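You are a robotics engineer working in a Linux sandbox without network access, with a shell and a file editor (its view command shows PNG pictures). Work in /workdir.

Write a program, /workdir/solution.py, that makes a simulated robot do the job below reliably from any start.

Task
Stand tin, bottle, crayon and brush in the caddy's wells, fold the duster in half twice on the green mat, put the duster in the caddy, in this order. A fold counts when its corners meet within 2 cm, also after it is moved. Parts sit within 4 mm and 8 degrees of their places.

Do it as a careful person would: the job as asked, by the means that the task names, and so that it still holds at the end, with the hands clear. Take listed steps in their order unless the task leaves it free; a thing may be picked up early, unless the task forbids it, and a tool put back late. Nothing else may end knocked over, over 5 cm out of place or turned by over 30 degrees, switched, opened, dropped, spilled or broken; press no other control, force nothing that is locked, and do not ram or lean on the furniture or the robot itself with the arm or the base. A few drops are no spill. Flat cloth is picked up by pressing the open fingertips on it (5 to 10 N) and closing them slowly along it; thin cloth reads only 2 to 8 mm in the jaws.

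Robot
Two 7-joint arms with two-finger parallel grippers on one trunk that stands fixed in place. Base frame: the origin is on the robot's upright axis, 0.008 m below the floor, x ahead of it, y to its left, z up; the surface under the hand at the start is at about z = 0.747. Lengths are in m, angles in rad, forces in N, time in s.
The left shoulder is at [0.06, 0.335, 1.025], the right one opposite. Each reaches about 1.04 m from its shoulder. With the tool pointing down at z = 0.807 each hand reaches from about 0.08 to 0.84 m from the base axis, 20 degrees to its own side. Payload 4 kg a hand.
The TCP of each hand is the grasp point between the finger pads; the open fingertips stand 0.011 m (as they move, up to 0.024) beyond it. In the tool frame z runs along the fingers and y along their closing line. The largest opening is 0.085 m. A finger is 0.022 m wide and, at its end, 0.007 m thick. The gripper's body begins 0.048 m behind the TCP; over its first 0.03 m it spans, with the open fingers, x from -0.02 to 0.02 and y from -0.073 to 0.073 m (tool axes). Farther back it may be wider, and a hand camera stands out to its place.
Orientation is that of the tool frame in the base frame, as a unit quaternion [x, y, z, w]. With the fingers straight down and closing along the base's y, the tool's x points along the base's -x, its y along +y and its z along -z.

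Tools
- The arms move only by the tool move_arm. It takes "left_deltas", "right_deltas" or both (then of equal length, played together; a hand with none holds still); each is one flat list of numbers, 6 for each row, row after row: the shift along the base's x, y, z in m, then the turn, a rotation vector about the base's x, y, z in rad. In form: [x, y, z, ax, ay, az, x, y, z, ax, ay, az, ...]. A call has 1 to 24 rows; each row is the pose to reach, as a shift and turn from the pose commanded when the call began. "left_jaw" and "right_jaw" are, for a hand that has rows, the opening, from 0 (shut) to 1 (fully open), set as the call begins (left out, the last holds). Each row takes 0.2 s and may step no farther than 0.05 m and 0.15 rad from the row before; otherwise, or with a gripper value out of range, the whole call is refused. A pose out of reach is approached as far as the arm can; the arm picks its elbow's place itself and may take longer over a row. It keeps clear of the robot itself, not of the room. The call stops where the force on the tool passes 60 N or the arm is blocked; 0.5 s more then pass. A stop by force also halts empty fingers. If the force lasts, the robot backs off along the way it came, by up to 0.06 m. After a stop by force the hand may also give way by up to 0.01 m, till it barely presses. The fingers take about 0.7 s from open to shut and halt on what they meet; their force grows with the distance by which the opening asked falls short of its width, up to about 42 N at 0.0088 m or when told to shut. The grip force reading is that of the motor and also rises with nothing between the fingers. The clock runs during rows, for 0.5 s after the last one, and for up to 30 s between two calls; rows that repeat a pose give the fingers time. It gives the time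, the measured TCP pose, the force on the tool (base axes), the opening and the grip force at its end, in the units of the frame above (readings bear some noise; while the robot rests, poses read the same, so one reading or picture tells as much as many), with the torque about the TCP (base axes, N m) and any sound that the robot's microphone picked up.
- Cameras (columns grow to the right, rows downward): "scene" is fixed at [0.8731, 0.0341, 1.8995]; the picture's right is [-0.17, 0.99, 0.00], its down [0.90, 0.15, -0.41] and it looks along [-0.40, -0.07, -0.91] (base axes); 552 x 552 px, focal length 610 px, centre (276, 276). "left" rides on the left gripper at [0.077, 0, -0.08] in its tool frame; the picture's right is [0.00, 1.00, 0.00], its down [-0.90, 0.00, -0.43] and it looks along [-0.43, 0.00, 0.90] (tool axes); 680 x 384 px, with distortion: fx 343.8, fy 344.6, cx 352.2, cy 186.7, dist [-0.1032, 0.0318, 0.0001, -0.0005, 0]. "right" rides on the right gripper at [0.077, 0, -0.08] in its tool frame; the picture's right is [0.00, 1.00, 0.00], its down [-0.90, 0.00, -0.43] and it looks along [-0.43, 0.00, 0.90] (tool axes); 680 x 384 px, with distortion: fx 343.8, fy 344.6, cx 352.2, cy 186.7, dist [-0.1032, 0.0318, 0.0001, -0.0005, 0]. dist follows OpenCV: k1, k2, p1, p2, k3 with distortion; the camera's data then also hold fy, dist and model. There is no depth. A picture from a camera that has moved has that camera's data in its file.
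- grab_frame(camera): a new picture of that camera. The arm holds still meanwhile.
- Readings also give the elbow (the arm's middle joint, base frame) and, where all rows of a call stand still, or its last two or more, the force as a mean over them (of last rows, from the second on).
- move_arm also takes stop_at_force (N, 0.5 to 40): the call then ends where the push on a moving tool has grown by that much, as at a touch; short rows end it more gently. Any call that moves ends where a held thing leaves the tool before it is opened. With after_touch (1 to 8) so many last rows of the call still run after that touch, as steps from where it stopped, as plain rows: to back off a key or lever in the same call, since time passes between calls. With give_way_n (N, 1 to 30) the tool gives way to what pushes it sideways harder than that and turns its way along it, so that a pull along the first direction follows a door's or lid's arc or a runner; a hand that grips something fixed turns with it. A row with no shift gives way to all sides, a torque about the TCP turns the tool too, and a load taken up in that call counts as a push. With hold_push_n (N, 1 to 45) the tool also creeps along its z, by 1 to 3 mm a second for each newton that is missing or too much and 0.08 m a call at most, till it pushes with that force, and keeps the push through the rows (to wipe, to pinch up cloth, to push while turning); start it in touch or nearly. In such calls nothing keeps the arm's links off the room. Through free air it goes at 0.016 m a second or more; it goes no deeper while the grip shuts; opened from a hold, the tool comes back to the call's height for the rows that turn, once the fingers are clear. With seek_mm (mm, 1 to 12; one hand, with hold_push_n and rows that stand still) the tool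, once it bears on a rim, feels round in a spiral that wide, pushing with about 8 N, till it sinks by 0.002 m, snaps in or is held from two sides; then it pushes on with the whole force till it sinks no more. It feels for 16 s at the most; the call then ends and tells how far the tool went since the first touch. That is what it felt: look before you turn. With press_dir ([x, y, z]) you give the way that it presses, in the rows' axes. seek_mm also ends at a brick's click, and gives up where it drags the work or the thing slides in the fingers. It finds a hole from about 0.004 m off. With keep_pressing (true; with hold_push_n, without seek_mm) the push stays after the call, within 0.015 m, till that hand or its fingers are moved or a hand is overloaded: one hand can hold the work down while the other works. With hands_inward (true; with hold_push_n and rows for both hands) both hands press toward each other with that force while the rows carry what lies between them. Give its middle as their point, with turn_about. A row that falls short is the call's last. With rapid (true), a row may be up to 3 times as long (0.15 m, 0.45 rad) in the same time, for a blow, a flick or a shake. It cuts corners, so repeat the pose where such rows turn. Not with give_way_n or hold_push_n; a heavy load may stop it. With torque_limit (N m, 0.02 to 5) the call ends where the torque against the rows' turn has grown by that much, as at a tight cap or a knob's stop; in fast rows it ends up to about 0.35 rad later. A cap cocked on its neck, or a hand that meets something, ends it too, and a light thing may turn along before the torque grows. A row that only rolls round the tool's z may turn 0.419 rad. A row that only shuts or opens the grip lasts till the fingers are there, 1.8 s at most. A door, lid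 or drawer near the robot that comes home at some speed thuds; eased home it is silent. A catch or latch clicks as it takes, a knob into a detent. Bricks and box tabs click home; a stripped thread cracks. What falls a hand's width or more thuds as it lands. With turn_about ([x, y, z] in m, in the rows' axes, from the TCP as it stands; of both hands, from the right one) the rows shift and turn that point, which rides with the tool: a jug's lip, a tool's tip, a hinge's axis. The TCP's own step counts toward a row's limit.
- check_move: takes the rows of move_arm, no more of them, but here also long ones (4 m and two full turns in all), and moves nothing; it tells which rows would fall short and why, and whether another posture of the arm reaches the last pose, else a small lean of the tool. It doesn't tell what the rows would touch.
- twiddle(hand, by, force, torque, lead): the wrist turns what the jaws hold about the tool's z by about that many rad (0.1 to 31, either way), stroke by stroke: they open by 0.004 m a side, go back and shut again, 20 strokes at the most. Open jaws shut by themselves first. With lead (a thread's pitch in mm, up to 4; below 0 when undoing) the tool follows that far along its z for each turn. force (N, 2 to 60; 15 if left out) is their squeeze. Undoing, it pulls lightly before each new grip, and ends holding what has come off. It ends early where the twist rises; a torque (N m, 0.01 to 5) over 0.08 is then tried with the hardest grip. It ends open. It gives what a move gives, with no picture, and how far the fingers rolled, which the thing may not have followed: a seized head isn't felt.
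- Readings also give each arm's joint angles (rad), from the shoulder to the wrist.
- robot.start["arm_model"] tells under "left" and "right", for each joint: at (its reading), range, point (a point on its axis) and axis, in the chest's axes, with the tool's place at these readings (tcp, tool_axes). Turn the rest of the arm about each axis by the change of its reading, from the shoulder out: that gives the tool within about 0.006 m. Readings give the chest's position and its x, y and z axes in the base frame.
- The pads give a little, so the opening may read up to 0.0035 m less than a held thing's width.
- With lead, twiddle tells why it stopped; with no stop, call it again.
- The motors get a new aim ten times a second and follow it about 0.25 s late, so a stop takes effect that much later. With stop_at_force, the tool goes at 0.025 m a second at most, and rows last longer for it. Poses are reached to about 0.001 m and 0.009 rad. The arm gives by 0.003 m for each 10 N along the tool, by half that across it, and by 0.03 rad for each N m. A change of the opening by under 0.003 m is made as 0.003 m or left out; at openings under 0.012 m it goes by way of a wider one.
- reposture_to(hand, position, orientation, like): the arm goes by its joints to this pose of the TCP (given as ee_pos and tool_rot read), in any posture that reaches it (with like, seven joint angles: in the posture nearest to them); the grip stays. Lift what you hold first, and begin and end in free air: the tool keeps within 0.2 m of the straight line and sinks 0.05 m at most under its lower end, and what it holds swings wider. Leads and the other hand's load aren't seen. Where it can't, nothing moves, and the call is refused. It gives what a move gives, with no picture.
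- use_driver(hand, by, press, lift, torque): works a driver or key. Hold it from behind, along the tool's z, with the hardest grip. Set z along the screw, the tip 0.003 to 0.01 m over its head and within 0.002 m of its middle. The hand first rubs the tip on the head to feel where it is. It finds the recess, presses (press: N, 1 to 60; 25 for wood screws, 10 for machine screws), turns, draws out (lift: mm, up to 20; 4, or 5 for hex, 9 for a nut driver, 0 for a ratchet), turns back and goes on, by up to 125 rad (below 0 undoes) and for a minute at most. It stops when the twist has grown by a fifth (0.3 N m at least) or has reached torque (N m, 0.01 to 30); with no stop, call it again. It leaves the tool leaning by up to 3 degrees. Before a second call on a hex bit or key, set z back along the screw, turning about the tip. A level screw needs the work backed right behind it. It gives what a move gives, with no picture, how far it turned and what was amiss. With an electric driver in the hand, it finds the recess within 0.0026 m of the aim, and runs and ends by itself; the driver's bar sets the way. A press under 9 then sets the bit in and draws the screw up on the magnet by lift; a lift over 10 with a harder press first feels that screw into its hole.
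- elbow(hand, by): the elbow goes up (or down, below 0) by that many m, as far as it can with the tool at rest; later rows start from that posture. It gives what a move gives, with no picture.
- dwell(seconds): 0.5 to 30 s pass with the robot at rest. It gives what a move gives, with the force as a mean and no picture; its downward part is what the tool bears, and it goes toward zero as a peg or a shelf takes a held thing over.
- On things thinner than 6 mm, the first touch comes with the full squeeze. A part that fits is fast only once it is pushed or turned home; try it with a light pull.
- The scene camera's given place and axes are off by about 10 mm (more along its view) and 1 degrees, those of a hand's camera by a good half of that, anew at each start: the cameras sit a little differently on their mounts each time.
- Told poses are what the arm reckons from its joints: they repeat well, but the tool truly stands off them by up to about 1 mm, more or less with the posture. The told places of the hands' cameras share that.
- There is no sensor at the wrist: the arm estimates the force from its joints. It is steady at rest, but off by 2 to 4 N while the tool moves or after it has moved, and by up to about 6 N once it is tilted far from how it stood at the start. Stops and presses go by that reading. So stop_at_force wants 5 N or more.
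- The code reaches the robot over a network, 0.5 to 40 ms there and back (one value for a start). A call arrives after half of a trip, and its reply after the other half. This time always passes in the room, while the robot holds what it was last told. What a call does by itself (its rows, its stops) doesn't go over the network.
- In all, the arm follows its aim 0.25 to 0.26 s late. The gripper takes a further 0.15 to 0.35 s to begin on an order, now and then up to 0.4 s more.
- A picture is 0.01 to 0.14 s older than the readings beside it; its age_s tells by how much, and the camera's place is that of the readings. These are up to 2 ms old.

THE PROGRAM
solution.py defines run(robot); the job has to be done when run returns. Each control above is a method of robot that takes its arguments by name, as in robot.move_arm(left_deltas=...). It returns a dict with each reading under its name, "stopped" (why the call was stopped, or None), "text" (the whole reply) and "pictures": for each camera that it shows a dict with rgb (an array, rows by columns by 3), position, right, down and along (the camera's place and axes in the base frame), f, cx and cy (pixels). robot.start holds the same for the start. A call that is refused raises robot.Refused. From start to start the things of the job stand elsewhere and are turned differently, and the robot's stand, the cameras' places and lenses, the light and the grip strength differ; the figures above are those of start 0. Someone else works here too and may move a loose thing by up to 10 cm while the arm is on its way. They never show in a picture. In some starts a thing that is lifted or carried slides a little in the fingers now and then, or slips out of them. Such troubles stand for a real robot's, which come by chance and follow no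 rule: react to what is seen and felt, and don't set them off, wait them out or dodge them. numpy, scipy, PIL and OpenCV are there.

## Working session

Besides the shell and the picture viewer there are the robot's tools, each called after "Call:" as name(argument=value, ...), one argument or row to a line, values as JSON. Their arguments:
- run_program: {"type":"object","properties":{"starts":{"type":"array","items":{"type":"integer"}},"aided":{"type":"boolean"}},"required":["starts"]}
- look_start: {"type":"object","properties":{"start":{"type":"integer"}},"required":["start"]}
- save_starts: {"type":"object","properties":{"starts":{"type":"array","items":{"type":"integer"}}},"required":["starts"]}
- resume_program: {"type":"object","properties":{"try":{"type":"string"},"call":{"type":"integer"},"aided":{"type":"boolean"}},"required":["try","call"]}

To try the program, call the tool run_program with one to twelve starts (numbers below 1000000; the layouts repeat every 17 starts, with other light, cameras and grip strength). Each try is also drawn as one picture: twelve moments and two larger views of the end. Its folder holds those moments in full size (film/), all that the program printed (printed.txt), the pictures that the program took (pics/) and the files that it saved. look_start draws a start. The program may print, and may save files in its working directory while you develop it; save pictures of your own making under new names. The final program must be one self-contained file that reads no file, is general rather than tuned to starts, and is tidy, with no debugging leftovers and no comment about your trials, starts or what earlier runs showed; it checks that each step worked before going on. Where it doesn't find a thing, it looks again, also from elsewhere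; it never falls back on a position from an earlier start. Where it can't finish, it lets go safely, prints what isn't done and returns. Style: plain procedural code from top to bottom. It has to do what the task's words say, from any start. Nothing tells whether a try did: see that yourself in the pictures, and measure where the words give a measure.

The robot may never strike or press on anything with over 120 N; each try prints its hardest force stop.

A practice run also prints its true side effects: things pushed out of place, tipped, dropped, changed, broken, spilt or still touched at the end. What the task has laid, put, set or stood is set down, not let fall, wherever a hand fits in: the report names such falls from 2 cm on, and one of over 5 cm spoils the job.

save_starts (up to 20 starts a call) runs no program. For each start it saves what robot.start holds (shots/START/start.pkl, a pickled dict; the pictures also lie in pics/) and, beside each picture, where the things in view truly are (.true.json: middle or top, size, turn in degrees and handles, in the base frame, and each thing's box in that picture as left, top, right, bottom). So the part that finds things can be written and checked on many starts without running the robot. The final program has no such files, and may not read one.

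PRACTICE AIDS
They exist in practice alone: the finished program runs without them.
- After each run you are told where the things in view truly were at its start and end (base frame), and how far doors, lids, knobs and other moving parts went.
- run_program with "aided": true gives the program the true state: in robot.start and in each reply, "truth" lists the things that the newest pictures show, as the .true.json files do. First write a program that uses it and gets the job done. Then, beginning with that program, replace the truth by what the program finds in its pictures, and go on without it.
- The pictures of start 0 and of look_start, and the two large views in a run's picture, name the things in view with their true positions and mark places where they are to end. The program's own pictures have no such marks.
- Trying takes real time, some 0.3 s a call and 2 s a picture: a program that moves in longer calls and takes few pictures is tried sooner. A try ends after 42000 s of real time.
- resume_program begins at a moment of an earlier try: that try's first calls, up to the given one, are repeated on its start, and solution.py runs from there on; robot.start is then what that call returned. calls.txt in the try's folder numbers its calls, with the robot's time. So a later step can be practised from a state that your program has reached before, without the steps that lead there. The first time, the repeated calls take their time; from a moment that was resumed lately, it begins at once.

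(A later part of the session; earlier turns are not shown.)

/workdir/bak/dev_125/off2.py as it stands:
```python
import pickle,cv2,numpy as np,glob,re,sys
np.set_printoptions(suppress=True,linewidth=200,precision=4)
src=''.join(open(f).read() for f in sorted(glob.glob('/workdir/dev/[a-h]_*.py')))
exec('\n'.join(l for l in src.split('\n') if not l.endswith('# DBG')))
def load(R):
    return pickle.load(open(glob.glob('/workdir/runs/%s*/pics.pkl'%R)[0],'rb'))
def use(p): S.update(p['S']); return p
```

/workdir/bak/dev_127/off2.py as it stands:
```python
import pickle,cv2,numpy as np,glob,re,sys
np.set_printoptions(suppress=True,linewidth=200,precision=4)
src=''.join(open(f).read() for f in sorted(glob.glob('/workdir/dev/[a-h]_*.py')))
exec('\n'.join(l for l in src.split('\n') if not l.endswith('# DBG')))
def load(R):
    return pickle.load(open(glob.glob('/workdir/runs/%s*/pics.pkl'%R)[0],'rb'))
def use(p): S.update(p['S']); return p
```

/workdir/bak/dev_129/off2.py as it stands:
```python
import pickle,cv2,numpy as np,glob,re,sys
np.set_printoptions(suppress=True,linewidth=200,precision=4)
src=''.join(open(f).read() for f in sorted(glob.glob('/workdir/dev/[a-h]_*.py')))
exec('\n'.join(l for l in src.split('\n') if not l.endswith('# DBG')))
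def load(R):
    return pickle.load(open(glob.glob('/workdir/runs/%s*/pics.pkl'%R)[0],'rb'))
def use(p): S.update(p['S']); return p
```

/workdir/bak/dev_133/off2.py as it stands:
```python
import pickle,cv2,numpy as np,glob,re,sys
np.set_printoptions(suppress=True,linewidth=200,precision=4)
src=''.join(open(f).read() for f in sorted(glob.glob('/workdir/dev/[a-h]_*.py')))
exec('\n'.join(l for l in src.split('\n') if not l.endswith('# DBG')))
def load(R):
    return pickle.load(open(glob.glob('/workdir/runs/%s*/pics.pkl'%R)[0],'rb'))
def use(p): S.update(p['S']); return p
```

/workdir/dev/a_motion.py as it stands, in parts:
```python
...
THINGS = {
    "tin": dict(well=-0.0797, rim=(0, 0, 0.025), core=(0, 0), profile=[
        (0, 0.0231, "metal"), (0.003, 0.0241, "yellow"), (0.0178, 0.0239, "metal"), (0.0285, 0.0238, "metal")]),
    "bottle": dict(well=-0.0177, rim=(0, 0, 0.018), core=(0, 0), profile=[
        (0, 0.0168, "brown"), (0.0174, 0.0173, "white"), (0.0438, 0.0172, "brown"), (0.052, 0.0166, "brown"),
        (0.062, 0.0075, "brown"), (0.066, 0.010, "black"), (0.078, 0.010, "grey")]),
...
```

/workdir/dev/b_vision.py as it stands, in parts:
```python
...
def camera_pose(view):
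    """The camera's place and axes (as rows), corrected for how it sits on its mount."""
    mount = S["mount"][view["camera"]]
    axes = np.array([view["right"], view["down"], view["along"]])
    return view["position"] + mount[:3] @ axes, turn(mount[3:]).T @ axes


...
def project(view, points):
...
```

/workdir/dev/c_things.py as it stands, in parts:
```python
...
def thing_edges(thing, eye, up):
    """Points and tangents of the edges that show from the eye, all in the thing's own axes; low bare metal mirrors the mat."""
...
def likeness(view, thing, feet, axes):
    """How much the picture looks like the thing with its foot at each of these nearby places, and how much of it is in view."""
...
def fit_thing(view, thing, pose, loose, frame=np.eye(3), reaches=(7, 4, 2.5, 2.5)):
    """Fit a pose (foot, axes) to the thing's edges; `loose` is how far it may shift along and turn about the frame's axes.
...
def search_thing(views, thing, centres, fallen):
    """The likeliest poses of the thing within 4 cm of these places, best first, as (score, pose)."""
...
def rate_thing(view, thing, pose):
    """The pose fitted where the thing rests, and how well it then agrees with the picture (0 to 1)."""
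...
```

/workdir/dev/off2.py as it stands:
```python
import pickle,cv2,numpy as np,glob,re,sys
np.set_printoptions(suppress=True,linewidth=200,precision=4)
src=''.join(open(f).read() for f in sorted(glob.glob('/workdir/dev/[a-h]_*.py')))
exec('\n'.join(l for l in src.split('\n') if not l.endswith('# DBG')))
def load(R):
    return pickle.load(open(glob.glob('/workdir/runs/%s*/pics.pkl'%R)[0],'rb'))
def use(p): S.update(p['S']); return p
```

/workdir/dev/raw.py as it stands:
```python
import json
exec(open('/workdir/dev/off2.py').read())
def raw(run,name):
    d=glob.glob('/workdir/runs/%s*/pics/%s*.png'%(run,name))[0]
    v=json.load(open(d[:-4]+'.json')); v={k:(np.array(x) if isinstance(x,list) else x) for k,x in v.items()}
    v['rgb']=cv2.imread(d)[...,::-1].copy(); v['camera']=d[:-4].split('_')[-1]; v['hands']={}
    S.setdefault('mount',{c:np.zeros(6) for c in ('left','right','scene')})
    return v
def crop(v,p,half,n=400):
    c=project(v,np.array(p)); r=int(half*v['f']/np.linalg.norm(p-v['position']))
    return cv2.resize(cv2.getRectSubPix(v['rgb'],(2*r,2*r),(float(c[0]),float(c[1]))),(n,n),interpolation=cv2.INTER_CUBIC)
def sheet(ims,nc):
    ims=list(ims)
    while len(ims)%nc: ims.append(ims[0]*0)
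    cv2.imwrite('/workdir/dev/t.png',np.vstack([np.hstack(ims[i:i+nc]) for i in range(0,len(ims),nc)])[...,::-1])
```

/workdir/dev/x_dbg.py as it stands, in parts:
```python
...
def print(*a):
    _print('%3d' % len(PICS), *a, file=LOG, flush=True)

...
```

Call:
resume_program(
  try="137_start252",
  call=108,
  aided=true,
)

```text
start 252: the program ran to its end; ended at 388 s after 94 calls; force stops 0; side effects: none; picture: runs/139_start252/film.png
truly, at the start (base frame, m): caddy middle [0.692, -0.29, 0.759], turned -11.0 degrees; wax tin middle [0.488, -0.149, 0.761], turned -149.0 degrees; oil bottle middle [0.649, -0.07, 0.786], turned -156.0 degrees; filler crayon middle [0.474, 0.109, 0.78], turned 91.0 degrees; buffing brush middle [0.451, 0.057, 0.763], turned -105.0 degrees; duster middle [0.573, 0.192, 0.766], its own corners [[0.699, 0.209, 0.748], [0.6, 0.187, 0.747], [0.451, 0.108, 0.747], [0.581, 0.237, 0.784]], 19% lying open; green mat top [0.655, 0.008, 0.746], turned 87.0 degrees; caddy top [0.686, -0.322, 0.751], turned 169.0 degrees; short divider middle [0.561, -0.503, 0.762], turned -93.0 degrees; drawer pull middle [0.359, -0.522, 0.767], turned -93.0 degrees; short divider middle [0.558, -0.545, 0.762], turned -93.0 degrees; long divider middle [0.433, -0.551, 0.762], turned -93.0 degrees; scrap tray middle [0.468, 0.509, 0.757], turned -93.0 degrees; drawer side middle [0.556, -0.588, 0.774], turned -93.0 degrees; drawer pull middle [0.356, -0.581, 0.767], turned -93.0 degrees; drawer side middle [0.553, -0.633, 0.774], turned -93.0 degrees
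truly, at the end (base frame, m): caddy middle [0.692, -0.29, 0.759], turned -11.0 degrees; wax tin middle [0.635, -0.163, 0.773], turned -158.0 degrees; oil bottle middle [0.697, -0.174, 0.798], turned -165.0 degrees; filler crayon middle [0.748, -0.184, 0.791], turned 3.0 degrees; buffing brush middle [0.668, 0.027, 0.758], turned 149.0 degrees; duster middle [0.573, 0.192, 0.766], its own corners [[0.699, 0.209, 0.748], [0.6, 0.187, 0.747], [0.456, 0.102, 0.747], [0.581, 0.237, 0.784]], 19% lying open; green mat top [0.655, 0.008, 0.746], turned 87.0 degrees; caddy top [0.686, -0.322, 0.751], turned 169.0 degrees; drawer pull middle [0.356, -0.581, 0.767], turned -93.0 degrees; drawer pull middle [0.359, -0.522, 0.767], turned -93.0 degrees; cherry insert middle [0.403, 0.656, 0.784], turned -93.0 degrees; long divider middle [0.433, -0.551, 0.762], turned -93.0 degrees; cherry insert middle [0.453, 0.653, 0.784], turned -93.0 degrees; cherry insert middle [0.503, 0.65, 0.784], turned -93.0 degrees; scrap tray middle [0.468, 0.509, 0.757], turned -93.0 degrees; drawer end middle [0.323, -0.79, 0.774], turned -93.0 degrees
```

```bash
cd /workdir; cut -c1-150 runs/139_start252/log.txt
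```

```text
  1    spot [0.18 0.04 0.02 0.03 0.47 0.12 0.05 0.18] [0.599 0.045 0.778]
  1 brush 190.2 left False merit 7.27 lean 0.4 yaws 2.91 1.05
  2    take 0.31 [ 1.8  0.8 -0. ] [ 1.8 -0.3 -0.6]
  3    take 0.15 [ 1.5 -0.5  0. ] [ 3.3 -0.8 -0.6]
  4    in hand 0.81 8 [ 2.5  0.1 -2.4] [-2.4 -0.6 -5.8]
  5    spot [0.03 0.03 0.02 0.04 0.26 0.02 0.18 0.01 0.02 0.04 0.22 0.17 0.18 0.08 0.01 0.01 0.03 0.01 0.01 0.  ] [0.595 0.029 0.758]
  5 brush 235.6 left False merit 7.41 lean 0.4 yaws 1.04 1.05
  6    take 0.5 [-1.7  0.   0.6] [-0.7 -0.7  0.4]
  7    take 0.21 [-0.2 -1.3  0.6] [-1.1 -1.9  0.4]
  8    in hand 0.86 66 [ 0.8 -0.1  1. ] [ 0.   4.1 -0.5]
  8   !short [0.592 0.027 0.808] 254.7 left [0.6039, 0.0478, 0.7998] F [0.2, 0.7, 1.2] w 0.0499 gf 34.6 q [3.1, -1.4, 1.6, 1.2, 1.3, 1.5, -2.1] ['left
  9    spot [0.1  0.1  0.01 0.02 0.23 0.24 0.02 0.01 0.01 0.02 0.21 0.2  0.23 0.06 0.02 0.04 0.2  0.16 0.21 0.07] [0.592 0.026 0.758]
  9 brush 271.7 left False merit 7.4 lean 0.4 yaws 1.06 1.05
 10    take 0.56 [-1.   0.3  0.5] [-0.1 -0.2  0.4]
 11    take 0.21 [-1.4 -0.9  0.6] [-1.3 -1.3  0.4]
 12    in hand 0.79 72 [13.  -0.3 -0.1] [ 0.1 28.1  1.3]
 12   !short [0.592 0.027 0.808] 289.2 left [0.6021, 0.0457, 0.8011] F [0.1, 1.8, 0.7] w 0.0499 gf 34.1 q [3.1, -1.4, 1.6, 1.2, 1.3, 1.5, -2.1] ['left
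 13    spot [0.1  0.1  0.01 0.03 0.24 0.18 0.03 0.01 0.02 0.04 0.23 0.18 0.17 0.07 0.02 0.04 0.24 0.15 0.13 0.07] [0.59  0.026 0.76 ]
 13 brush 306.1 left False merit 7.4 lean 0.4 yaws 1.06 1.05
 14    take 0.54 [-0.7 -0.5 -0.5] [-1.2 -1.   0.4]
 15    take 0.19 [-0.8 -1.   0.6] [-1.9 -2.1  0.4]
 16    in hand 0.79 72 [ 1.  -0.3  1. ] [0.3 4.4 1.4]
 16   !short [0.593 0.027 0.809] 324.1 left [0.6005, 0.0446, 0.8] F [1.0, 0.1, -0.4] w 0.0499 gf 34.7 q [3.1, -1.4, 1.6, 1.2, 1.3, 1.5, -2.2] ['left h
 17    spot [0.12 0.12 0.01 0.01 0.27 0.3  0.02 0.01 0.01 0.02 0.23 0.21 0.14 0.07 0.02 0.04 0.23 0.06 0.14 0.08] [0.592 0.026 0.758]
 17 brush 341.1 left False merit 7.4 lean 0.4 yaws 1.06 1.05
 18    take 0.0 [0. 0. 0.] [-68.1  12.9   0.4]
 18   !reposture 365.0 left [0.3001, 0.5606, 1.1066] F [0.3, 1.3, 2.0] w 0.0705 gf 0.1 q [-0.9, 0.0, -0.1, 1.6, 0.0, 1.5, 0.8] 
 19    spot [0.   0.   0.   0.   0.01 0.   0.   0.   0.   0.   0.   0.   0.01 0.   0.   0.   0.   0.   0.   0.  ] [0.]
 22    spot [0.12 0.02 0.02 0.04 0.23 0.02 0.21 0.01 0.01 0.02 0.23 0.03 0.25 0.05 0.   0.01 0.01 0.03 0.01 0.  ] [0.662 0.013 0.756]
 22 brush 383.3 left False merit 7.92 lean 0.0 yaws -2.13 -0.5
Traceback (most recent call last):
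  File "solution.py", line 2219, in run
    stand_thing('brush')
    ~~~~~~~~~~~^^^^^^^^^
  File "solution.py", line 1222, in stand_thing
    if not take_thing(hand, name, grip, width, sure):
           ~~~~~~~~~~^^^^^^^^^^^^^^^^^^^^^^^^^^^^^^^
  File "solution.py", line 1036, in take_thing
    if not travel(hand, place - clear / -axes[2, 2] * axes[:, 2], axes, width + 0.02):
           ~~~~~~^^^^^^^^^^^^^^^^^^^^^^^^^^^^^^^^^^^^^^^^^^^^^^^^^^^^^^^^^^^^^^^^^^^^
  File "solution.py", line 254, in travel
    if is_cramped(hand) or not go(hand, over, axes, width, speed=0.24, wait=1) and not S["now"]["stopped"]:
                               ~~^^^^^^^^^^^^^^^^^^^^^^^^^^^^^^^^^^^^^^^^^^^^^
  File "solution.py", line 176, in go
    return move(jaws=None if width is None else {hand: width}, **{hand: [(place, axes)]}, **options)
  File "solution.py", line 166, in move
    S["now"] = S["robot"].move_arm(**call)
               ~~~~~~~~~~~~~~~~~~~^^^^^^^^
  File "solution.py", line 2212, in move_arm
    if S['now']['time'] > t + 200: raise RuntimeError('limit')
                                   ^^^^^^^^^^^^^^^^^^^^^^^^^^^
RuntimeError: limit
 22 END 201.3
```

```bash
cd /workdir; sed -n '/^def arm_angles/,/^def park/p' dev/a_motion.py | grep -v DBG; sed -n 1,26p runs/139_start252/moves.txt | cut -c1-95; grep -m1 short runs/139_start252/log.txt | cut -c140-; python3 - <<'E'
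import pickle,glob
s=pickle.load(open(glob.glob('/workdir/shots/*/start.pkl')[0],'rb'))
m=s['arm_model']['left']; print([j['range'] for j in (m['joints'] if 'joints' in m else m)] if not isinstance(m,dict) or 'joints' in m else m.keys())
E
```

```text
def arm_angles(hand, place, axes):
    """The elbow's bend and the wrist's roll, bend and twist at this tool pose, with the elbow up."""
    to_wrist = place - WRIST_BACK * axes[:, 2] - SHOULDER[hand]
    length, out = np.linalg.norm(to_wrist), bearing(to_wrist)
    elbow = np.arccos(np.clip((length ** 2 - UPPER_ARM ** 2 - FOREARM ** 2) / (2 * UPPER_ARM * FOREARM), -1, 1))
    slope = np.arcsin(to_wrist[2] / length) - np.arcsin(UPPER_ARM * np.sin(elbow) / length)
    forearm, side = np.cos(slope) * heading(out) + np.sin(slope) * UP, heading(out + np.pi / 2)
    hinge = unit(np.cross(forearm, axes[:, 2]))
    return (elbow, np.arctan2(np.cross(side, hinge) @ forearm, side @ hinge), np.arccos(forearm @ axes[:, 2]),
            np.arctan2(axes[:, 0] @ hinge, axes[:, 0] @ np.cross(axes[:, 2], hinge)))


def in_reach(hand, place, axes):
    """Whether the arm gets there with its elbow bent and its wrist bent down, off the stops."""
    elbow, roll, bend, _ = arm_angles(hand, place, axes)
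    return 0.47 < elbow < 2.3 and abs(roll) < 1.7 and 0.25 < bend < 1.8


def outward(hand, place, lean):
    """The swing that leans the fingertips away from this hand's shoulder."""
    return turn(lean * np.cross(heading(bearing(place - SHOULDER[hand])), UP))


def reaching(hand, place, axes):
    """These axes, leaned outward or inward as little as lets the arm reach the place."""
    leaned = [outward(hand, place, lean) @ axes for lean in sorted(np.arange(-8, 18) * 0.05, key=abs)]
    return next((each for each in leaned if in_reach(hand, place, each)), axes)


def viewpoint(hand, target, distance, yaw, lean):
    """A tool pose from which the hand's camera sees the target clear of the fingers."""
    for more in sorted(np.arange(-6, 18) * 0.05, key=lambda each: abs(each - lean) + (each > 0.84)):
        axes = outward(hand, target, more) @ tool_axes(yaw)
        place = target - axes @ (np.array([0.077, 0, -0.08]) + distance * unit([-0.33, 0, 0.944]))
        place[2] = max(place[2], S["table"] + 0.135)
        if in_reach(hand, place, axes):
            break
    return place, axes


def is_cramped(hand):
    """Whether the arm has drifted into a posture with its elbow down or its wrist bent over."""
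    joints = S["now"][hand + "_joint angles"]
    return joints[5] < 0.1 or max(abs(joints[2]), abs(joints[4])) > 1.9


def reposture(hand, place, axes, like=None):
    """Go to a pose by the joints, into the posture nearest to `like`, else into that with the elbow up and the wrist bent down."""
    out = bearing(place - SHOULDER[hand])
    like = like or [SENSE[hand] * out, 0.8, 0.0, 1.2, 0.0, 1.1, SENSE[hand] * wrap(split_turn(axes)[0] - out) - 0.25]
    try:
        S["now"] = S["robot"].reposture_to(hand=hand, position=place.tolist(), like=like,
                                           orientation=Rotation.from_matrix(axes).as_quat().tolist())
    except S["robot"].Refused:
        pass


def travel(hand, place, axes, width=None):
    """Take an empty hand to a pose by a way over all that stands on the mat."""
    now, held = tool_pose(hand)
    clear = S["table"] + 0.135
    if now[2] < clear - 0.005:
        go(hand, at_height(now, 0.135), reaching(hand, at_height(now, 0.135), held))
    over = np.array([place[0], place[1], max(place[2], clear)])
    if is_cramped(hand) or not go(hand, over, axes, width, speed=0.24, wait=1) and not S["now"]["stopped"]:
        reposture(hand, over + 0.04 * UP, axes)
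        return go(hand, place, axes, width, wait=1)
    return is_at(hand, place, axes) or go(hand, place, axes, wait=1)


def travel_both(poses, width):
    """Take both empty hands to their poses at once, so that neither stands in the other's way."""
    low = {hand: at_height(tool_pose(hand)[0], 0.135) for hand in HANDS if tool_pose(hand)[0][2] < S["table"] + 0.13}
    if low:
        move(**{hand: [(place, reaching(hand, place, tool_pose(hand)[1]))] for hand, place in low.items()})
    paths = {hand: [poses[hand]] for hand in HANDS}
    if any(map(is_cramped, HANDS)) or not move(speed=0.24, jaws=dict.fromkeys(HANDS, width), wait=1, **paths):
        park("left")
        for hand in HANDS[::-1]:
            travel(hand, *poses[hand], width)


def settle(hand, place, axes):
    """Bring the hand to a pose close by as exactly as it reads."""
    for _ in range(3):
        go(hand, place, axes, speed=0.08, wait=2)
        if np.linalg.norm((tool_pose(hand)[0] - place)[:2]) < 0.0004:
            break


def park(hand):
0 190.2 right [0.5968, 0.0463, 0.904] [0.4, 1.0, -0.5, 0.8, 0.4, 1.4, -1.3] [0.3, -0.7, -1.2] 0
1 194.8 right [0.2997, -0.5604, 1.0665] [-1.2, 0.1, -0.4, 1.7, 0.0, 1.4, 0.7] [-0.8, 1.2, -0.9]
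1 200.1 left [0.5437, 0.1076, 0.9017] [0.1, 0.5, -0.5, 1.8, 0.6, 0.6, 2.0] [-0.8, 1.8, 0.8] 0.0
1 201.4 left [0.5732, 0.0505, 0.8808] [0.2, 0.6, -0.5, 1.7, 0.8, 0.6, 2.2] [0.7, 1.3, 1.2] 0.07
1 202.5 left [0.5724, 0.0513, 0.8191] [0.3, 0.7, -0.4, 1.8, 0.9, 0.5, 2.0] [-1.2, 1.0, 0.1] 0.0
2 205.6 left [0.5948, 0.047, 0.7718] [0.4, 0.8, -0.3, 1.7, 1.0, 0.4, 2.0] [0.6, 0.8, 1.1] 0.070
3 207.8 left [0.5948, 0.047, 0.7721] [0.4, 0.8, -0.3, 1.7, 1.0, 0.4, 2.0] [0.6, 0.9, 1.3] 0.049
4 213.4 left [0.5954, 0.0397, 0.8105] [1.0, 1.0, 0.3, 1.4, 0.5, 0.9, 0.2] [0.0, 2.3, -0.2] 0.04
4 218.7 left [0.5947, 0.032, 0.8067] [1.3, 1.5, 1.0, 0.9, 0.1, 1.4, -1.8] [1.2, 0.2, -0.9] 0.04
4 219.7 left [0.5954, 0.032, 0.8067] [1.2, 1.5, 1.0, 0.8, 0.1, 1.4, -1.9] [0.7, 3.5, -1.0] 0.04
4 220.6 left [0.5959, 0.0316, 0.7839] [1.2, 1.6, 1.0, 0.8, 0.1, 1.4, -1.9] [0.3, 2.0, -0.5] 0.0
4 223.4 left [0.5956, 0.0317, 0.7647] [1.2, 1.6, 1.0, 0.8, 0.1, 1.4, -2.0] [-0.2, 1.6, 0.2] 0.0
4 225.1 left [0.5956, 0.0317, 0.7647] [1.2, 1.6, 1.0, 0.8, 0.1, 1.4, -2.0] [-0.4, 1.1, -0.4] 0.
4 226.3 left [0.5697, -0.0122, 0.7955] [1.2, 1.6, 1.0, 0.6, 0.1, 1.6, -1.9] [0.0, 2.6, -0.3] 0.
4 227.5 left [0.5705, -0.012, 0.8819] [1.3, 1.4, 1.0, 0.8, 0.1, 1.6, -1.9] [0.9, 1.7, -1.0] 0.0
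4 231.8 left [0.2995, 0.5594, 1.0658] [1.2, -0.7, 1.3, 1.8, 0.6, 1.6, -0.0] [0.4, 1.4, -1.7] 0.
4 235.6 right [0.5957, 0.0422, 0.9033] [0.5, 1.0, -0.5, 0.8, 0.4, 1.4, -1.3] [-2.2, -0.7, 0.3] 
5 240.7 right [0.2998, -0.5602, 1.0678] [-1.1, 0.1, -0.4, 1.7, 0.0, 1.4, 0.7] [-1.6, 0.9, 0.1] 
5 244.7 left [0.6159, 0.0659, 0.8814] [3.0, -1.1, 2.3, 1.0, 0.4, 1.3, -1.6] [0.0, 0.3, 0.4] 0.0
5 246.6 left [0.6172, 0.0651, 0.811] [3.0, -1.2, 2.3, 1.1, 0.4, 1.2, -1.6] [0.0, 1.3, 0.2] 0.06
6 249.2 left [0.6062, 0.0515, 0.774] [3.0, -1.2, 2.3, 1.1, 0.4, 1.1, -1.6] [-0.1, 1.4, 3.3] 0.0
7 251.5 left [0.6063, 0.0516, 0.7743] [3.0, -1.2, 2.3, 1.1, 0.4, 1.1, -1.6] [-0.2, 1.3, 3.2] 0.
8 254.7 left [0.6039, 0.0478, 0.7998] [3.1, -1.4, 1.6, 1.2, 1.3, 1.5, -2.1] [0.2, 0.7, 1.2] 0.0
8 256.7 left [0.6029, 0.0493, 0.8088] [2.9, -1.5, 1.5, 1.1, 1.2, 1.5, -2.0] [2.0, 0.4, 1.7] 0.0
8 257.4 left [0.6044, 0.0494, 0.7946] [2.9, -1.5, 1.5, 1.1, 1.2, 1.5, -2.0] [0.9, 0.6, 0.7] 0.0
8 260.2 left [0.6036, 0.0483, 0.7743] [2.9, -1.6, 1.5, 1.1, 1.2, 1.5, -2.0] [0.4, 2.8, 0.6] 0.0
2.1] ['left hand out of reach, approached as far as the arm can: row 6 (row 6: joint 1 at its end (1 is at the shoulder); short by 0.002 m and 0.07 rad)']
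dict_keys(['at', 'range', 'point', 'axis', 'slides', 'tcp', 'tool_axes'])
```

```bash
cd /workdir; cat > /tmp/a.py <<'E'
exec(open('/workdir/dev/raw.py').read())
ims=[]
def draw(v,th,p):
    pts,_=thing_edges(th,(camera_pose(v)[0]-p[0])@p[1],p[1][2]); px=project(v,p[0]+pts@p[1].T); c=px.mean(0); r=int(np.abs(px-c).max()+12)
    a=cv2.resize(cv2.getRectSubPix(v['rgb'],(2*r,2*r),tuple(map(float,c))),(280,280),interpolation=cv2.INTER_CUBIC)
    for q in px: cv2.circle(a,tuple(((q-c)*140/r+139.5).round().astype(int).tolist()),1,(0,255,255),-1)
    ims.append(a)
    return 'share %.2f like %.2f'%(fit_thing(v,th,p,np.array([0.01,0.01,0,0,0,.3]))[1],likeness(v,th,p[0][None],p[1])[0][0])
P=load('139'); th=THINGS['brush']
old=dict(core=th['core'],profile=[th['profile'][0]]+th['profile'][2:])
for i in (4,6,8,12,21):
    v=use(P[i]); t=[x for x in v['truth'] if x['name']=='buffing brush'][0]
    p=search_thing([v],th,[np.array(t['centre'])],True)[0][1]; r,q=rate_thing(v,th,p); print(i,round(r,2),round(rate_thing(v,old,p)[0],2),t.get('tilt'),draw(v,th,q))
sheet(ims,5)
E
python3 /tmp/a.py
```

```text
4 0.24 0.22 87 share 0.67 like 0.66
6 0.49 0.5 87 share 0.91 like 0.43
8 0.23 0.22 87 share 0.68 like 0.60
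12 0.16 0.16 87 share 0.67 like 0.53
21 0.03 0.03 87 share 0.40 like 0.36
```

View /workdir/dev/t.png

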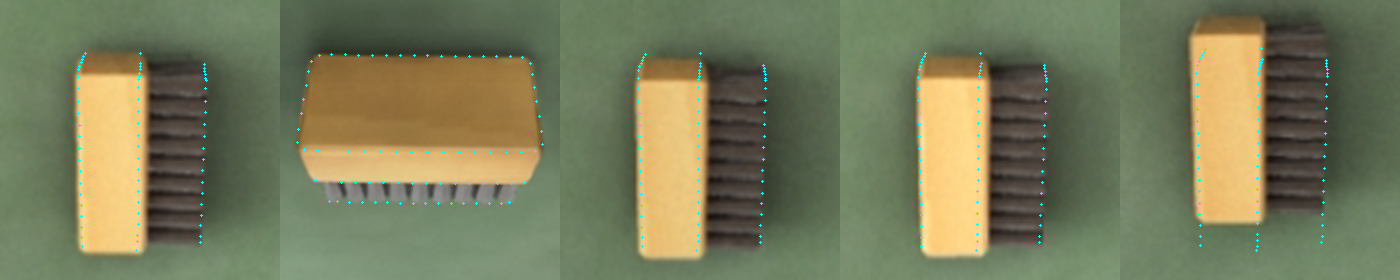

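```bash
cd /workdir && wc -l dev/*.py | tail -40 && cat dev/clean.sh dev/mk.sh && cat dev/a_motion.py
```

```text
    35 dev/t2.py
    13 dev/t3.py
    20 dev/t4.py
     5 dev/t5.py
    51 dev/t6.py
    16 dev/t7.py
    18 dev/t8.py
    19 dev/t9.py
     8 dev/tag.py
    11 dev/tile.py
    23 dev/unused.py
    16 dev/v2.py
   115 dev/x_dbg.py
    42 dev/y1.py
    48 dev/y10.py
    68 dev/y11.py
    14 dev/y12.py
    11 dev/y13.py
    25 dev/y14.py
    21 dev/y15.py
    21 dev/y16.py
    18 dev/y17.py
    34 dev/y18.py
    24 dev/y19.py
    16 dev/y2.py
    10 dev/y20.py
    23 dev/y21.py
    10 dev/y22.py
    53 dev/y23.py
    30 dev/y24.py
    25 dev/y3.py
    35 dev/y4.py
    35 dev/y5.py
    34 dev/y6.py
    42 dev/y7.py
    15 dev/y8.py
    29 dev/y9.py
    35 dev/z_run.py
    14 dev/zoom.py
  3587 total
#!/bin/bash
cd /workdir; cat dev/[a-h]_*.py dev/z_run.py | grep -v '# DBG' > solution.py; python3 -m py_compile solution.py; python3 dev/chk.py; python3 dev/unused.py; wc -l solution.py; date
#!/bin/bash
cd /workdir; rm -rf dev/count; mkdir dev/count; cat dev/[a-h]_*.py dev/x_dbg.py ${1:-dev/z_run.py} > solution.py; python3 -m py_compile solution.py; python3 dev/chk.py; date
"""Stand tin, bottle, crayon and brush in the caddy's wells, fold the duster twice on the mat, and lay it in the caddy.

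Lengths are in m, angles in rad; heights count from the mat. A frame is a level (x, y, yaw) on the mat."""
import cv2
import numpy as np
from scipy import ndimage
from scipy.optimize import least_squares
from scipy.spatial.transform import Rotation

# The robot.
HANDS = ("left", "right")
SHOULDER = {"left": np.array([0.06, 0.335, 1.025]), "right": np.array([0.06, -0.335, 1.025])}
SENSE = {"left": -1.0, "right": 1.0}
UP = np.array([0.0, 0.0, 1.0])
JAW = 0.085
UPPER_ARM, FOREARM, WRIST_BACK = 0.4208, 0.3143, 0.3095

# The mat, and the strip of bare bench between it and the bench's near edge.
TABLE_GUESS = 0.745
MAT_HALF, MAT_COLOUR = np.array([0.338, 0.42]), np.array([104, 128, 103])
BENCH_STRIP = 0.012

# The caddy, in its own frame: a tray for the duster and a row of wells beside it.
CADDY_HALF = np.array([0.114, 0.147])
CADDY_TOP, WELL_FLOOR, TRAY_FLOOR = 0.026, 0.012, 0.005
TRAY, TRAY_HALF = np.array([0.0, -0.033, 0.0]), 0.108
WELL_ROW = 0.114

# The duster, and how it is handled.
SIDE = 0.314
ONE_LAYER, TWO_LAYERS, FOUR_LAYERS = 0.0005, 0.0012, 0.0025  # the least that the shut jaws read on it
PINCH = 0.034  # the opening from which a ridge is pinched up
OVERHANG = 0.029  # how far its corners hang over the bench's edge when they are taken there
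SCOOP, STOOP, LEVEL = 0.75, 0.9, 1.55  # the tool's lean to get under a hem, to hang one, and to reach across
HANG, HANGING_YAWS = 0.66, (-1.75, -1.12, -0.5, 0.12, 0.75)  # how high it is hung, and how it is turned to be seen
PRESS = dict(hold_push_n=7, press_dir=[0, 0, -1])

# well: its place along the caddy's row; rim: that well's outline; core: half the rectangle that the
# profile is swept round; profile: (height, radius, colour of the band that begins there), from the foot up.
THINGS = {
    "tin": dict(well=-0.0797, rim=(0, 0, 0.025), core=(0, 0), profile=[
        (0, 0.0231, "metal"), (0.003, 0.0241, "yellow"), (0.0178, 0.0239, "metal"), (0.0285, 0.0238, "metal")]),
    "bottle": dict(well=-0.0177, rim=(0, 0, 0.018), core=(0, 0), profile=[
        (0, 0.0168, "brown"), (0.0174, 0.0173, "white"), (0.0438, 0.0172, "brown"), (0.052, 0.0166, "brown"),
        (0.062, 0.0075, "brown"), (0.066, 0.010, "black"), (0.078, 0.010, "grey")]),
    "crayon": dict(well=0.0343, rim=(0, 0, 0.010), core=(0, 0), profile=[
        (0, 0.009, "orange"), (0.0169, 0.0093, "white"), (0.0414, 0.0092, "orange"), (0.057, 0.009, "orange"), (0.066, 0.0036, "orange")]),
    "brush": dict(well=0.0903, rim=(0.013, 0.026, 0), core=(0.022, 0.009), profile=[
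        (0, 0.0006, "black"), (0.017, 0.0006, "tan"), (0.0173, 0.003, "tan"), (0.032, 0.003, "tan")]),
}

# The robot, its last readings and what has been learnt about the bench in this run.
S = {}


def unit(v):
    v = np.asarray(v, float)
    return v / (np.linalg.norm(v, axis=-1, keepdims=True) + 1e-12)


def heading(angle):
    return np.array([np.cos(angle), np.sin(angle), 0.0])


def bearing(v):
    return float(np.arctan2(v[1], v[0]))


def wrap(angle, period=2 * np.pi):
    return (angle + period / 2) % period - period / 2


def turn(vector):
    return Rotation.from_rotvec(vector).as_matrix()


def at_height(point, height):
    return np.array([point[0], point[1], S["table"] + height])


def tool_axes(yaw, lean=0.0):
    """Tool pointing down with its camera on the side `yaw`; `lean` swings the fingertips to that side."""
    return turn([0, 0, yaw]) @ turn([0, -lean, 0]) @ np.diag([1.0, -1.0, -1.0])


def tip_reach(width):
    """How far the fingertips stand beyond the TCP at this opening."""
    return np.sqrt(0.0575 ** 2 - (width / 2 - 0.0055) ** 2) - 0.033


def holding_at(point, axes):
    """The tool pose that has the shut fingertips at this point."""
    return point - tip_reach(0) * axes[:, 2], axes


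def tool_pose(hand):
    return np.array(S["now"][hand + "_ee_pos"]), Rotation.from_quat(S["now"][hand + "_tool_rot"]).as_matrix()


def opening(hand):
    return S["now"][hand + "_gripper_width"]


def split_turn(axes):
    """The yaw of the tool and the swing that takes it out of the vertical."""
    swing = np.cross(-UP, axes[:, 2])
    swing = unit(swing) * np.arctan2(np.linalg.norm(swing), -axes[2, 2])
    return bearing(turn(-swing) @ axes[:, 0]), swing


def wrist_yaw(hand):
    """The tool's yaw, counted on through the turns that the last joint has made."""
    yaw = split_turn(tool_pose(hand)[1])[0]
    joints = S["now"][hand + "_joint angles"]
    rough = bearing(tool_pose(hand)[0] - SHOULDER[hand]) + SENSE[hand] * (joints[6] + 0.25)
    return rough + wrap(yaw - rough)


def is_at(hand, place, axes):
    now, held = tool_pose(hand)
    return np.linalg.norm(now - place) < 0.008 and np.abs(held - axes).max() < 0.05


def waymarks(hand, path):
    """The hand's pose and those of the path as (x, y, z, yaw, swing), the yaw taking the way round that the wrist allows."""
    place, axes = tool_pose(hand)
    marks = [np.r_[place, wrist_yaw(hand), split_turn(axes)[1]]]
    for place, axes in path:
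        yaw, swing = split_turn(axes)
        middle = bearing(place - SHOULDER[hand]) + SENSE[hand] * 0.25
        change = wrap(yaw - marks[-1][3])
        marks.append(np.r_[place, marks[-1][3] + change if abs(change) < 0.3 else middle + wrap(yaw - middle), swing])
    return marks


def pose_at(mark):
    return mark[:3], turn(mark[4:]) @ tool_axes(mark[3])


def move(speed=0.2, jaws=None, wait=0, **named):
    """Take each named hand through its list of (position, axes); other names go to move_arm as they are.

    Tells whether the hands got there."""
    paths = {hand: named.pop(hand) for hand in HANDS if hand in named}
    begin = {hand: tool_pose(hand) for hand in paths}
    keys = {hand: waymarks(hand, path) for hand, path in paths.items()}
    rows = {hand: [] for hand in paths}
    for leg in range(len(next(iter(paths.values())))):
        steps = {hand: keys[hand][leg + 1] - keys[hand][leg] for hand in paths}
        count = max(max(np.linalg.norm(d[:3]) / (0.2 * speed), (abs(d[3]) + np.linalg.norm(d[4:])) / 0.14) for d in steps.values())
        count = max(1, int(np.ceil(count)))
        for hand in paths:
            rows[hand] += [keys[hand][leg] + steps[hand] * i / count for i in range(1, count + 1)]
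    for hand in paths:
        rows[hand] += [keys[hand][-1]] * wait
        rows[hand] = [pose_at(mark) for mark in rows[hand]]
    for first in range(0, len(rows[hand]), 24):
        call = dict(named)
        for hand in paths:
            part = rows[hand][first:first + 24]
            call[hand + "_deltas"] = [float(v) for place, axes in part for v in
                                      np.r_[place - begin[hand][0], Rotation.from_matrix(axes @ begin[hand][1].T).as_rotvec()]]
            begin[hand] = part[-1]
            if jaws and hand in jaws:
                call[hand + "_jaw"] = float(np.clip(jaws[hand] / JAW, 0, 1))
        S["now"] = S["robot"].move_arm(**call)
        trace(paths)  # DBG
        pressing = "hold_push_n" in named
        if S["now"]["stopped"] or not (pressing or all(is_at(hand, *begin[hand]) for hand in paths)):
            [say('  !stop' if S["now"]["stopped"] else '  !short %s' % begin[hand][0].round(3), hand) for hand in paths if (sys._getframe(1).f_code.co_name != 'pinch' if not S["now"]["stopped"] else 'as was asked' not in S["now"]["stopped"])]  # DBG
            return False
    return True


def go(hand, place, axes, width=None, **options):
    return move(jaws=None if width is None else {hand: width}, **{hand: [(place, axes)]}, **options)


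def shift(hand, by, **options):
    place, axes = tool_pose(hand)
    return go(hand, place + by, axes, **options)


def set_jaw(hand, width, wait=4, **options):
    return shift(hand, 0.0, width=width, wait=wait, **options)


def arm_angles(hand, place, axes):
    """The elbow's bend and the wrist's roll, bend and twist at this tool pose, with the elbow up."""
    to_wrist = place - WRIST_BACK * axes[:, 2] - SHOULDER[hand]
    length, out = np.linalg.norm(to_wrist), bearing(to_wrist)
    elbow = np.arccos(np.clip((length ** 2 - UPPER_ARM ** 2 - FOREARM ** 2) / (2 * UPPER_ARM * FOREARM), -1, 1))
    slope = np.arcsin(to_wrist[2] / length) - np.arcsin(UPPER_ARM * np.sin(elbow) / length)
    forearm, side = np.cos(slope) * heading(out) + np.sin(slope) * UP, heading(out + np.pi / 2)
    hinge = unit(np.cross(forearm, axes[:, 2]))
    return (elbow, np.arctan2(np.cross(side, hinge) @ forearm, side @ hinge), np.arccos(forearm @ axes[:, 2]),
            np.arctan2(axes[:, 0] @ hinge, axes[:, 0] @ np.cross(axes[:, 2], hinge)))


def in_reach(hand, place, axes):
    """Whether the arm gets there with its elbow bent and its wrist bent down, off the stops."""
    elbow, roll, bend, _ = arm_angles(hand, place, axes)
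    return 0.47 < elbow < 2.3 and abs(roll) < 1.7 and 0.25 < bend < 1.8


def outward(hand, place, lean):
    """The swing that leans the fingertips away from this hand's shoulder."""
    return turn(lean * np.cross(heading(bearing(place - SHOULDER[hand])), UP))


def reaching(hand, place, axes):
    """These axes, leaned outward or inward as little as lets the arm reach the place."""
    leaned = [outward(hand, place, lean) @ axes for lean in sorted(np.arange(-8, 18) * 0.05, key=abs)]
    return next((each for each in leaned if in_reach(hand, place, each)), axes)


def viewpoint(hand, target, distance, yaw, lean):
    """A tool pose from which the hand's camera sees the target clear of the fingers."""
    for more in sorted(np.arange(-6, 18) * 0.05, key=lambda each: abs(each - lean) + (each > 0.84)):
        axes = outward(hand, target, more) @ tool_axes(yaw)
        place = target - axes @ (np.array([0.077, 0, -0.08]) + distance * unit([-0.33, 0, 0.944]))
        place[2] = max(place[2], S["table"] + 0.135)
        if in_reach(hand, place, axes):
            break
    return place, axes


def is_cramped(hand):
    """Whether the arm has drifted into a posture with its elbow down or its wrist bent over."""
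    joints = S["now"][hand + "_joint angles"]
    return joints[5] < 0.1 or max(abs(joints[2]), abs(joints[4])) > 1.9


def reposture(hand, place, axes, like=None):
    """Go to a pose by the joints, into the posture nearest to `like`, else into that with the elbow up and the wrist bent down."""
    out = bearing(place - SHOULDER[hand])
    like = like or [SENSE[hand] * out, 0.8, 0.0, 1.2, 0.0, 1.1, SENSE[hand] * wrap(split_turn(axes)[0] - out) - 0.25]
    try:
        S["now"] = S["robot"].reposture_to(hand=hand, position=place.tolist(), like=like,
                                           orientation=Rotation.from_matrix(axes).as_quat().tolist())
        say('  !reposture', hand); trace([hand])  # DBG
    except S["robot"].Refused:
        print('  !reposture refused', sys.exc_info()[1])  # DBG
        pass


def travel(hand, place, axes, width=None):
    """Take an empty hand to a pose by a way over all that stands on the mat."""
    now, held = tool_pose(hand)
    clear = S["table"] + 0.135
    if now[2] < clear - 0.005:
        go(hand, at_height(now, 0.135), reaching(hand, at_height(now, 0.135), held))
    over = np.array([place[0], place[1], max(place[2], clear)])
    if is_cramped(hand) or not go(hand, over, axes, width, speed=0.24, wait=1) and not S["now"]["stopped"]:
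        reposture(hand, over + 0.04 * UP, axes)
        return go(hand, place, axes, width, wait=1)
    return is_at(hand, place, axes) or go(hand, place, axes, wait=1)


def travel_both(poses, width):
    """Take both empty hands to their poses at once, so that neither stands in the other's way."""
    low = {hand: at_height(tool_pose(hand)[0], 0.135) for hand in HANDS if tool_pose(hand)[0][2] < S["table"] + 0.13}
    if low:
        move(**{hand: [(place, reaching(hand, place, tool_pose(hand)[1]))] for hand, place in low.items()})
    paths = {hand: [poses[hand]] for hand in HANDS}
    if any(map(is_cramped, HANDS)) or not move(speed=0.24, jaws=dict.fromkeys(HANDS, width), wait=1, **paths):
        park("left")
        for hand in HANDS[::-1]:
            travel(hand, *poses[hand], width)


def settle(hand, place, axes):
    """Bring the hand to a pose close by as exactly as it reads."""
    for _ in range(3):
        go(hand, place, axes, speed=0.08, wait=2)
        if np.linalg.norm((tool_pose(hand)[0] - place)[:2]) < 0.0004:
            break


def park(hand):
    """Put a hand out of the other's way."""
    place, axes = at_height([0.30, -0.56 * SENSE[hand]], 0.32), tool_axes(0.0)
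    if not is_at(hand, place, axes):
        travel(hand, place, axes, JAW)


def other_hand(hand):
    return HANDS[hand == "left"]
```

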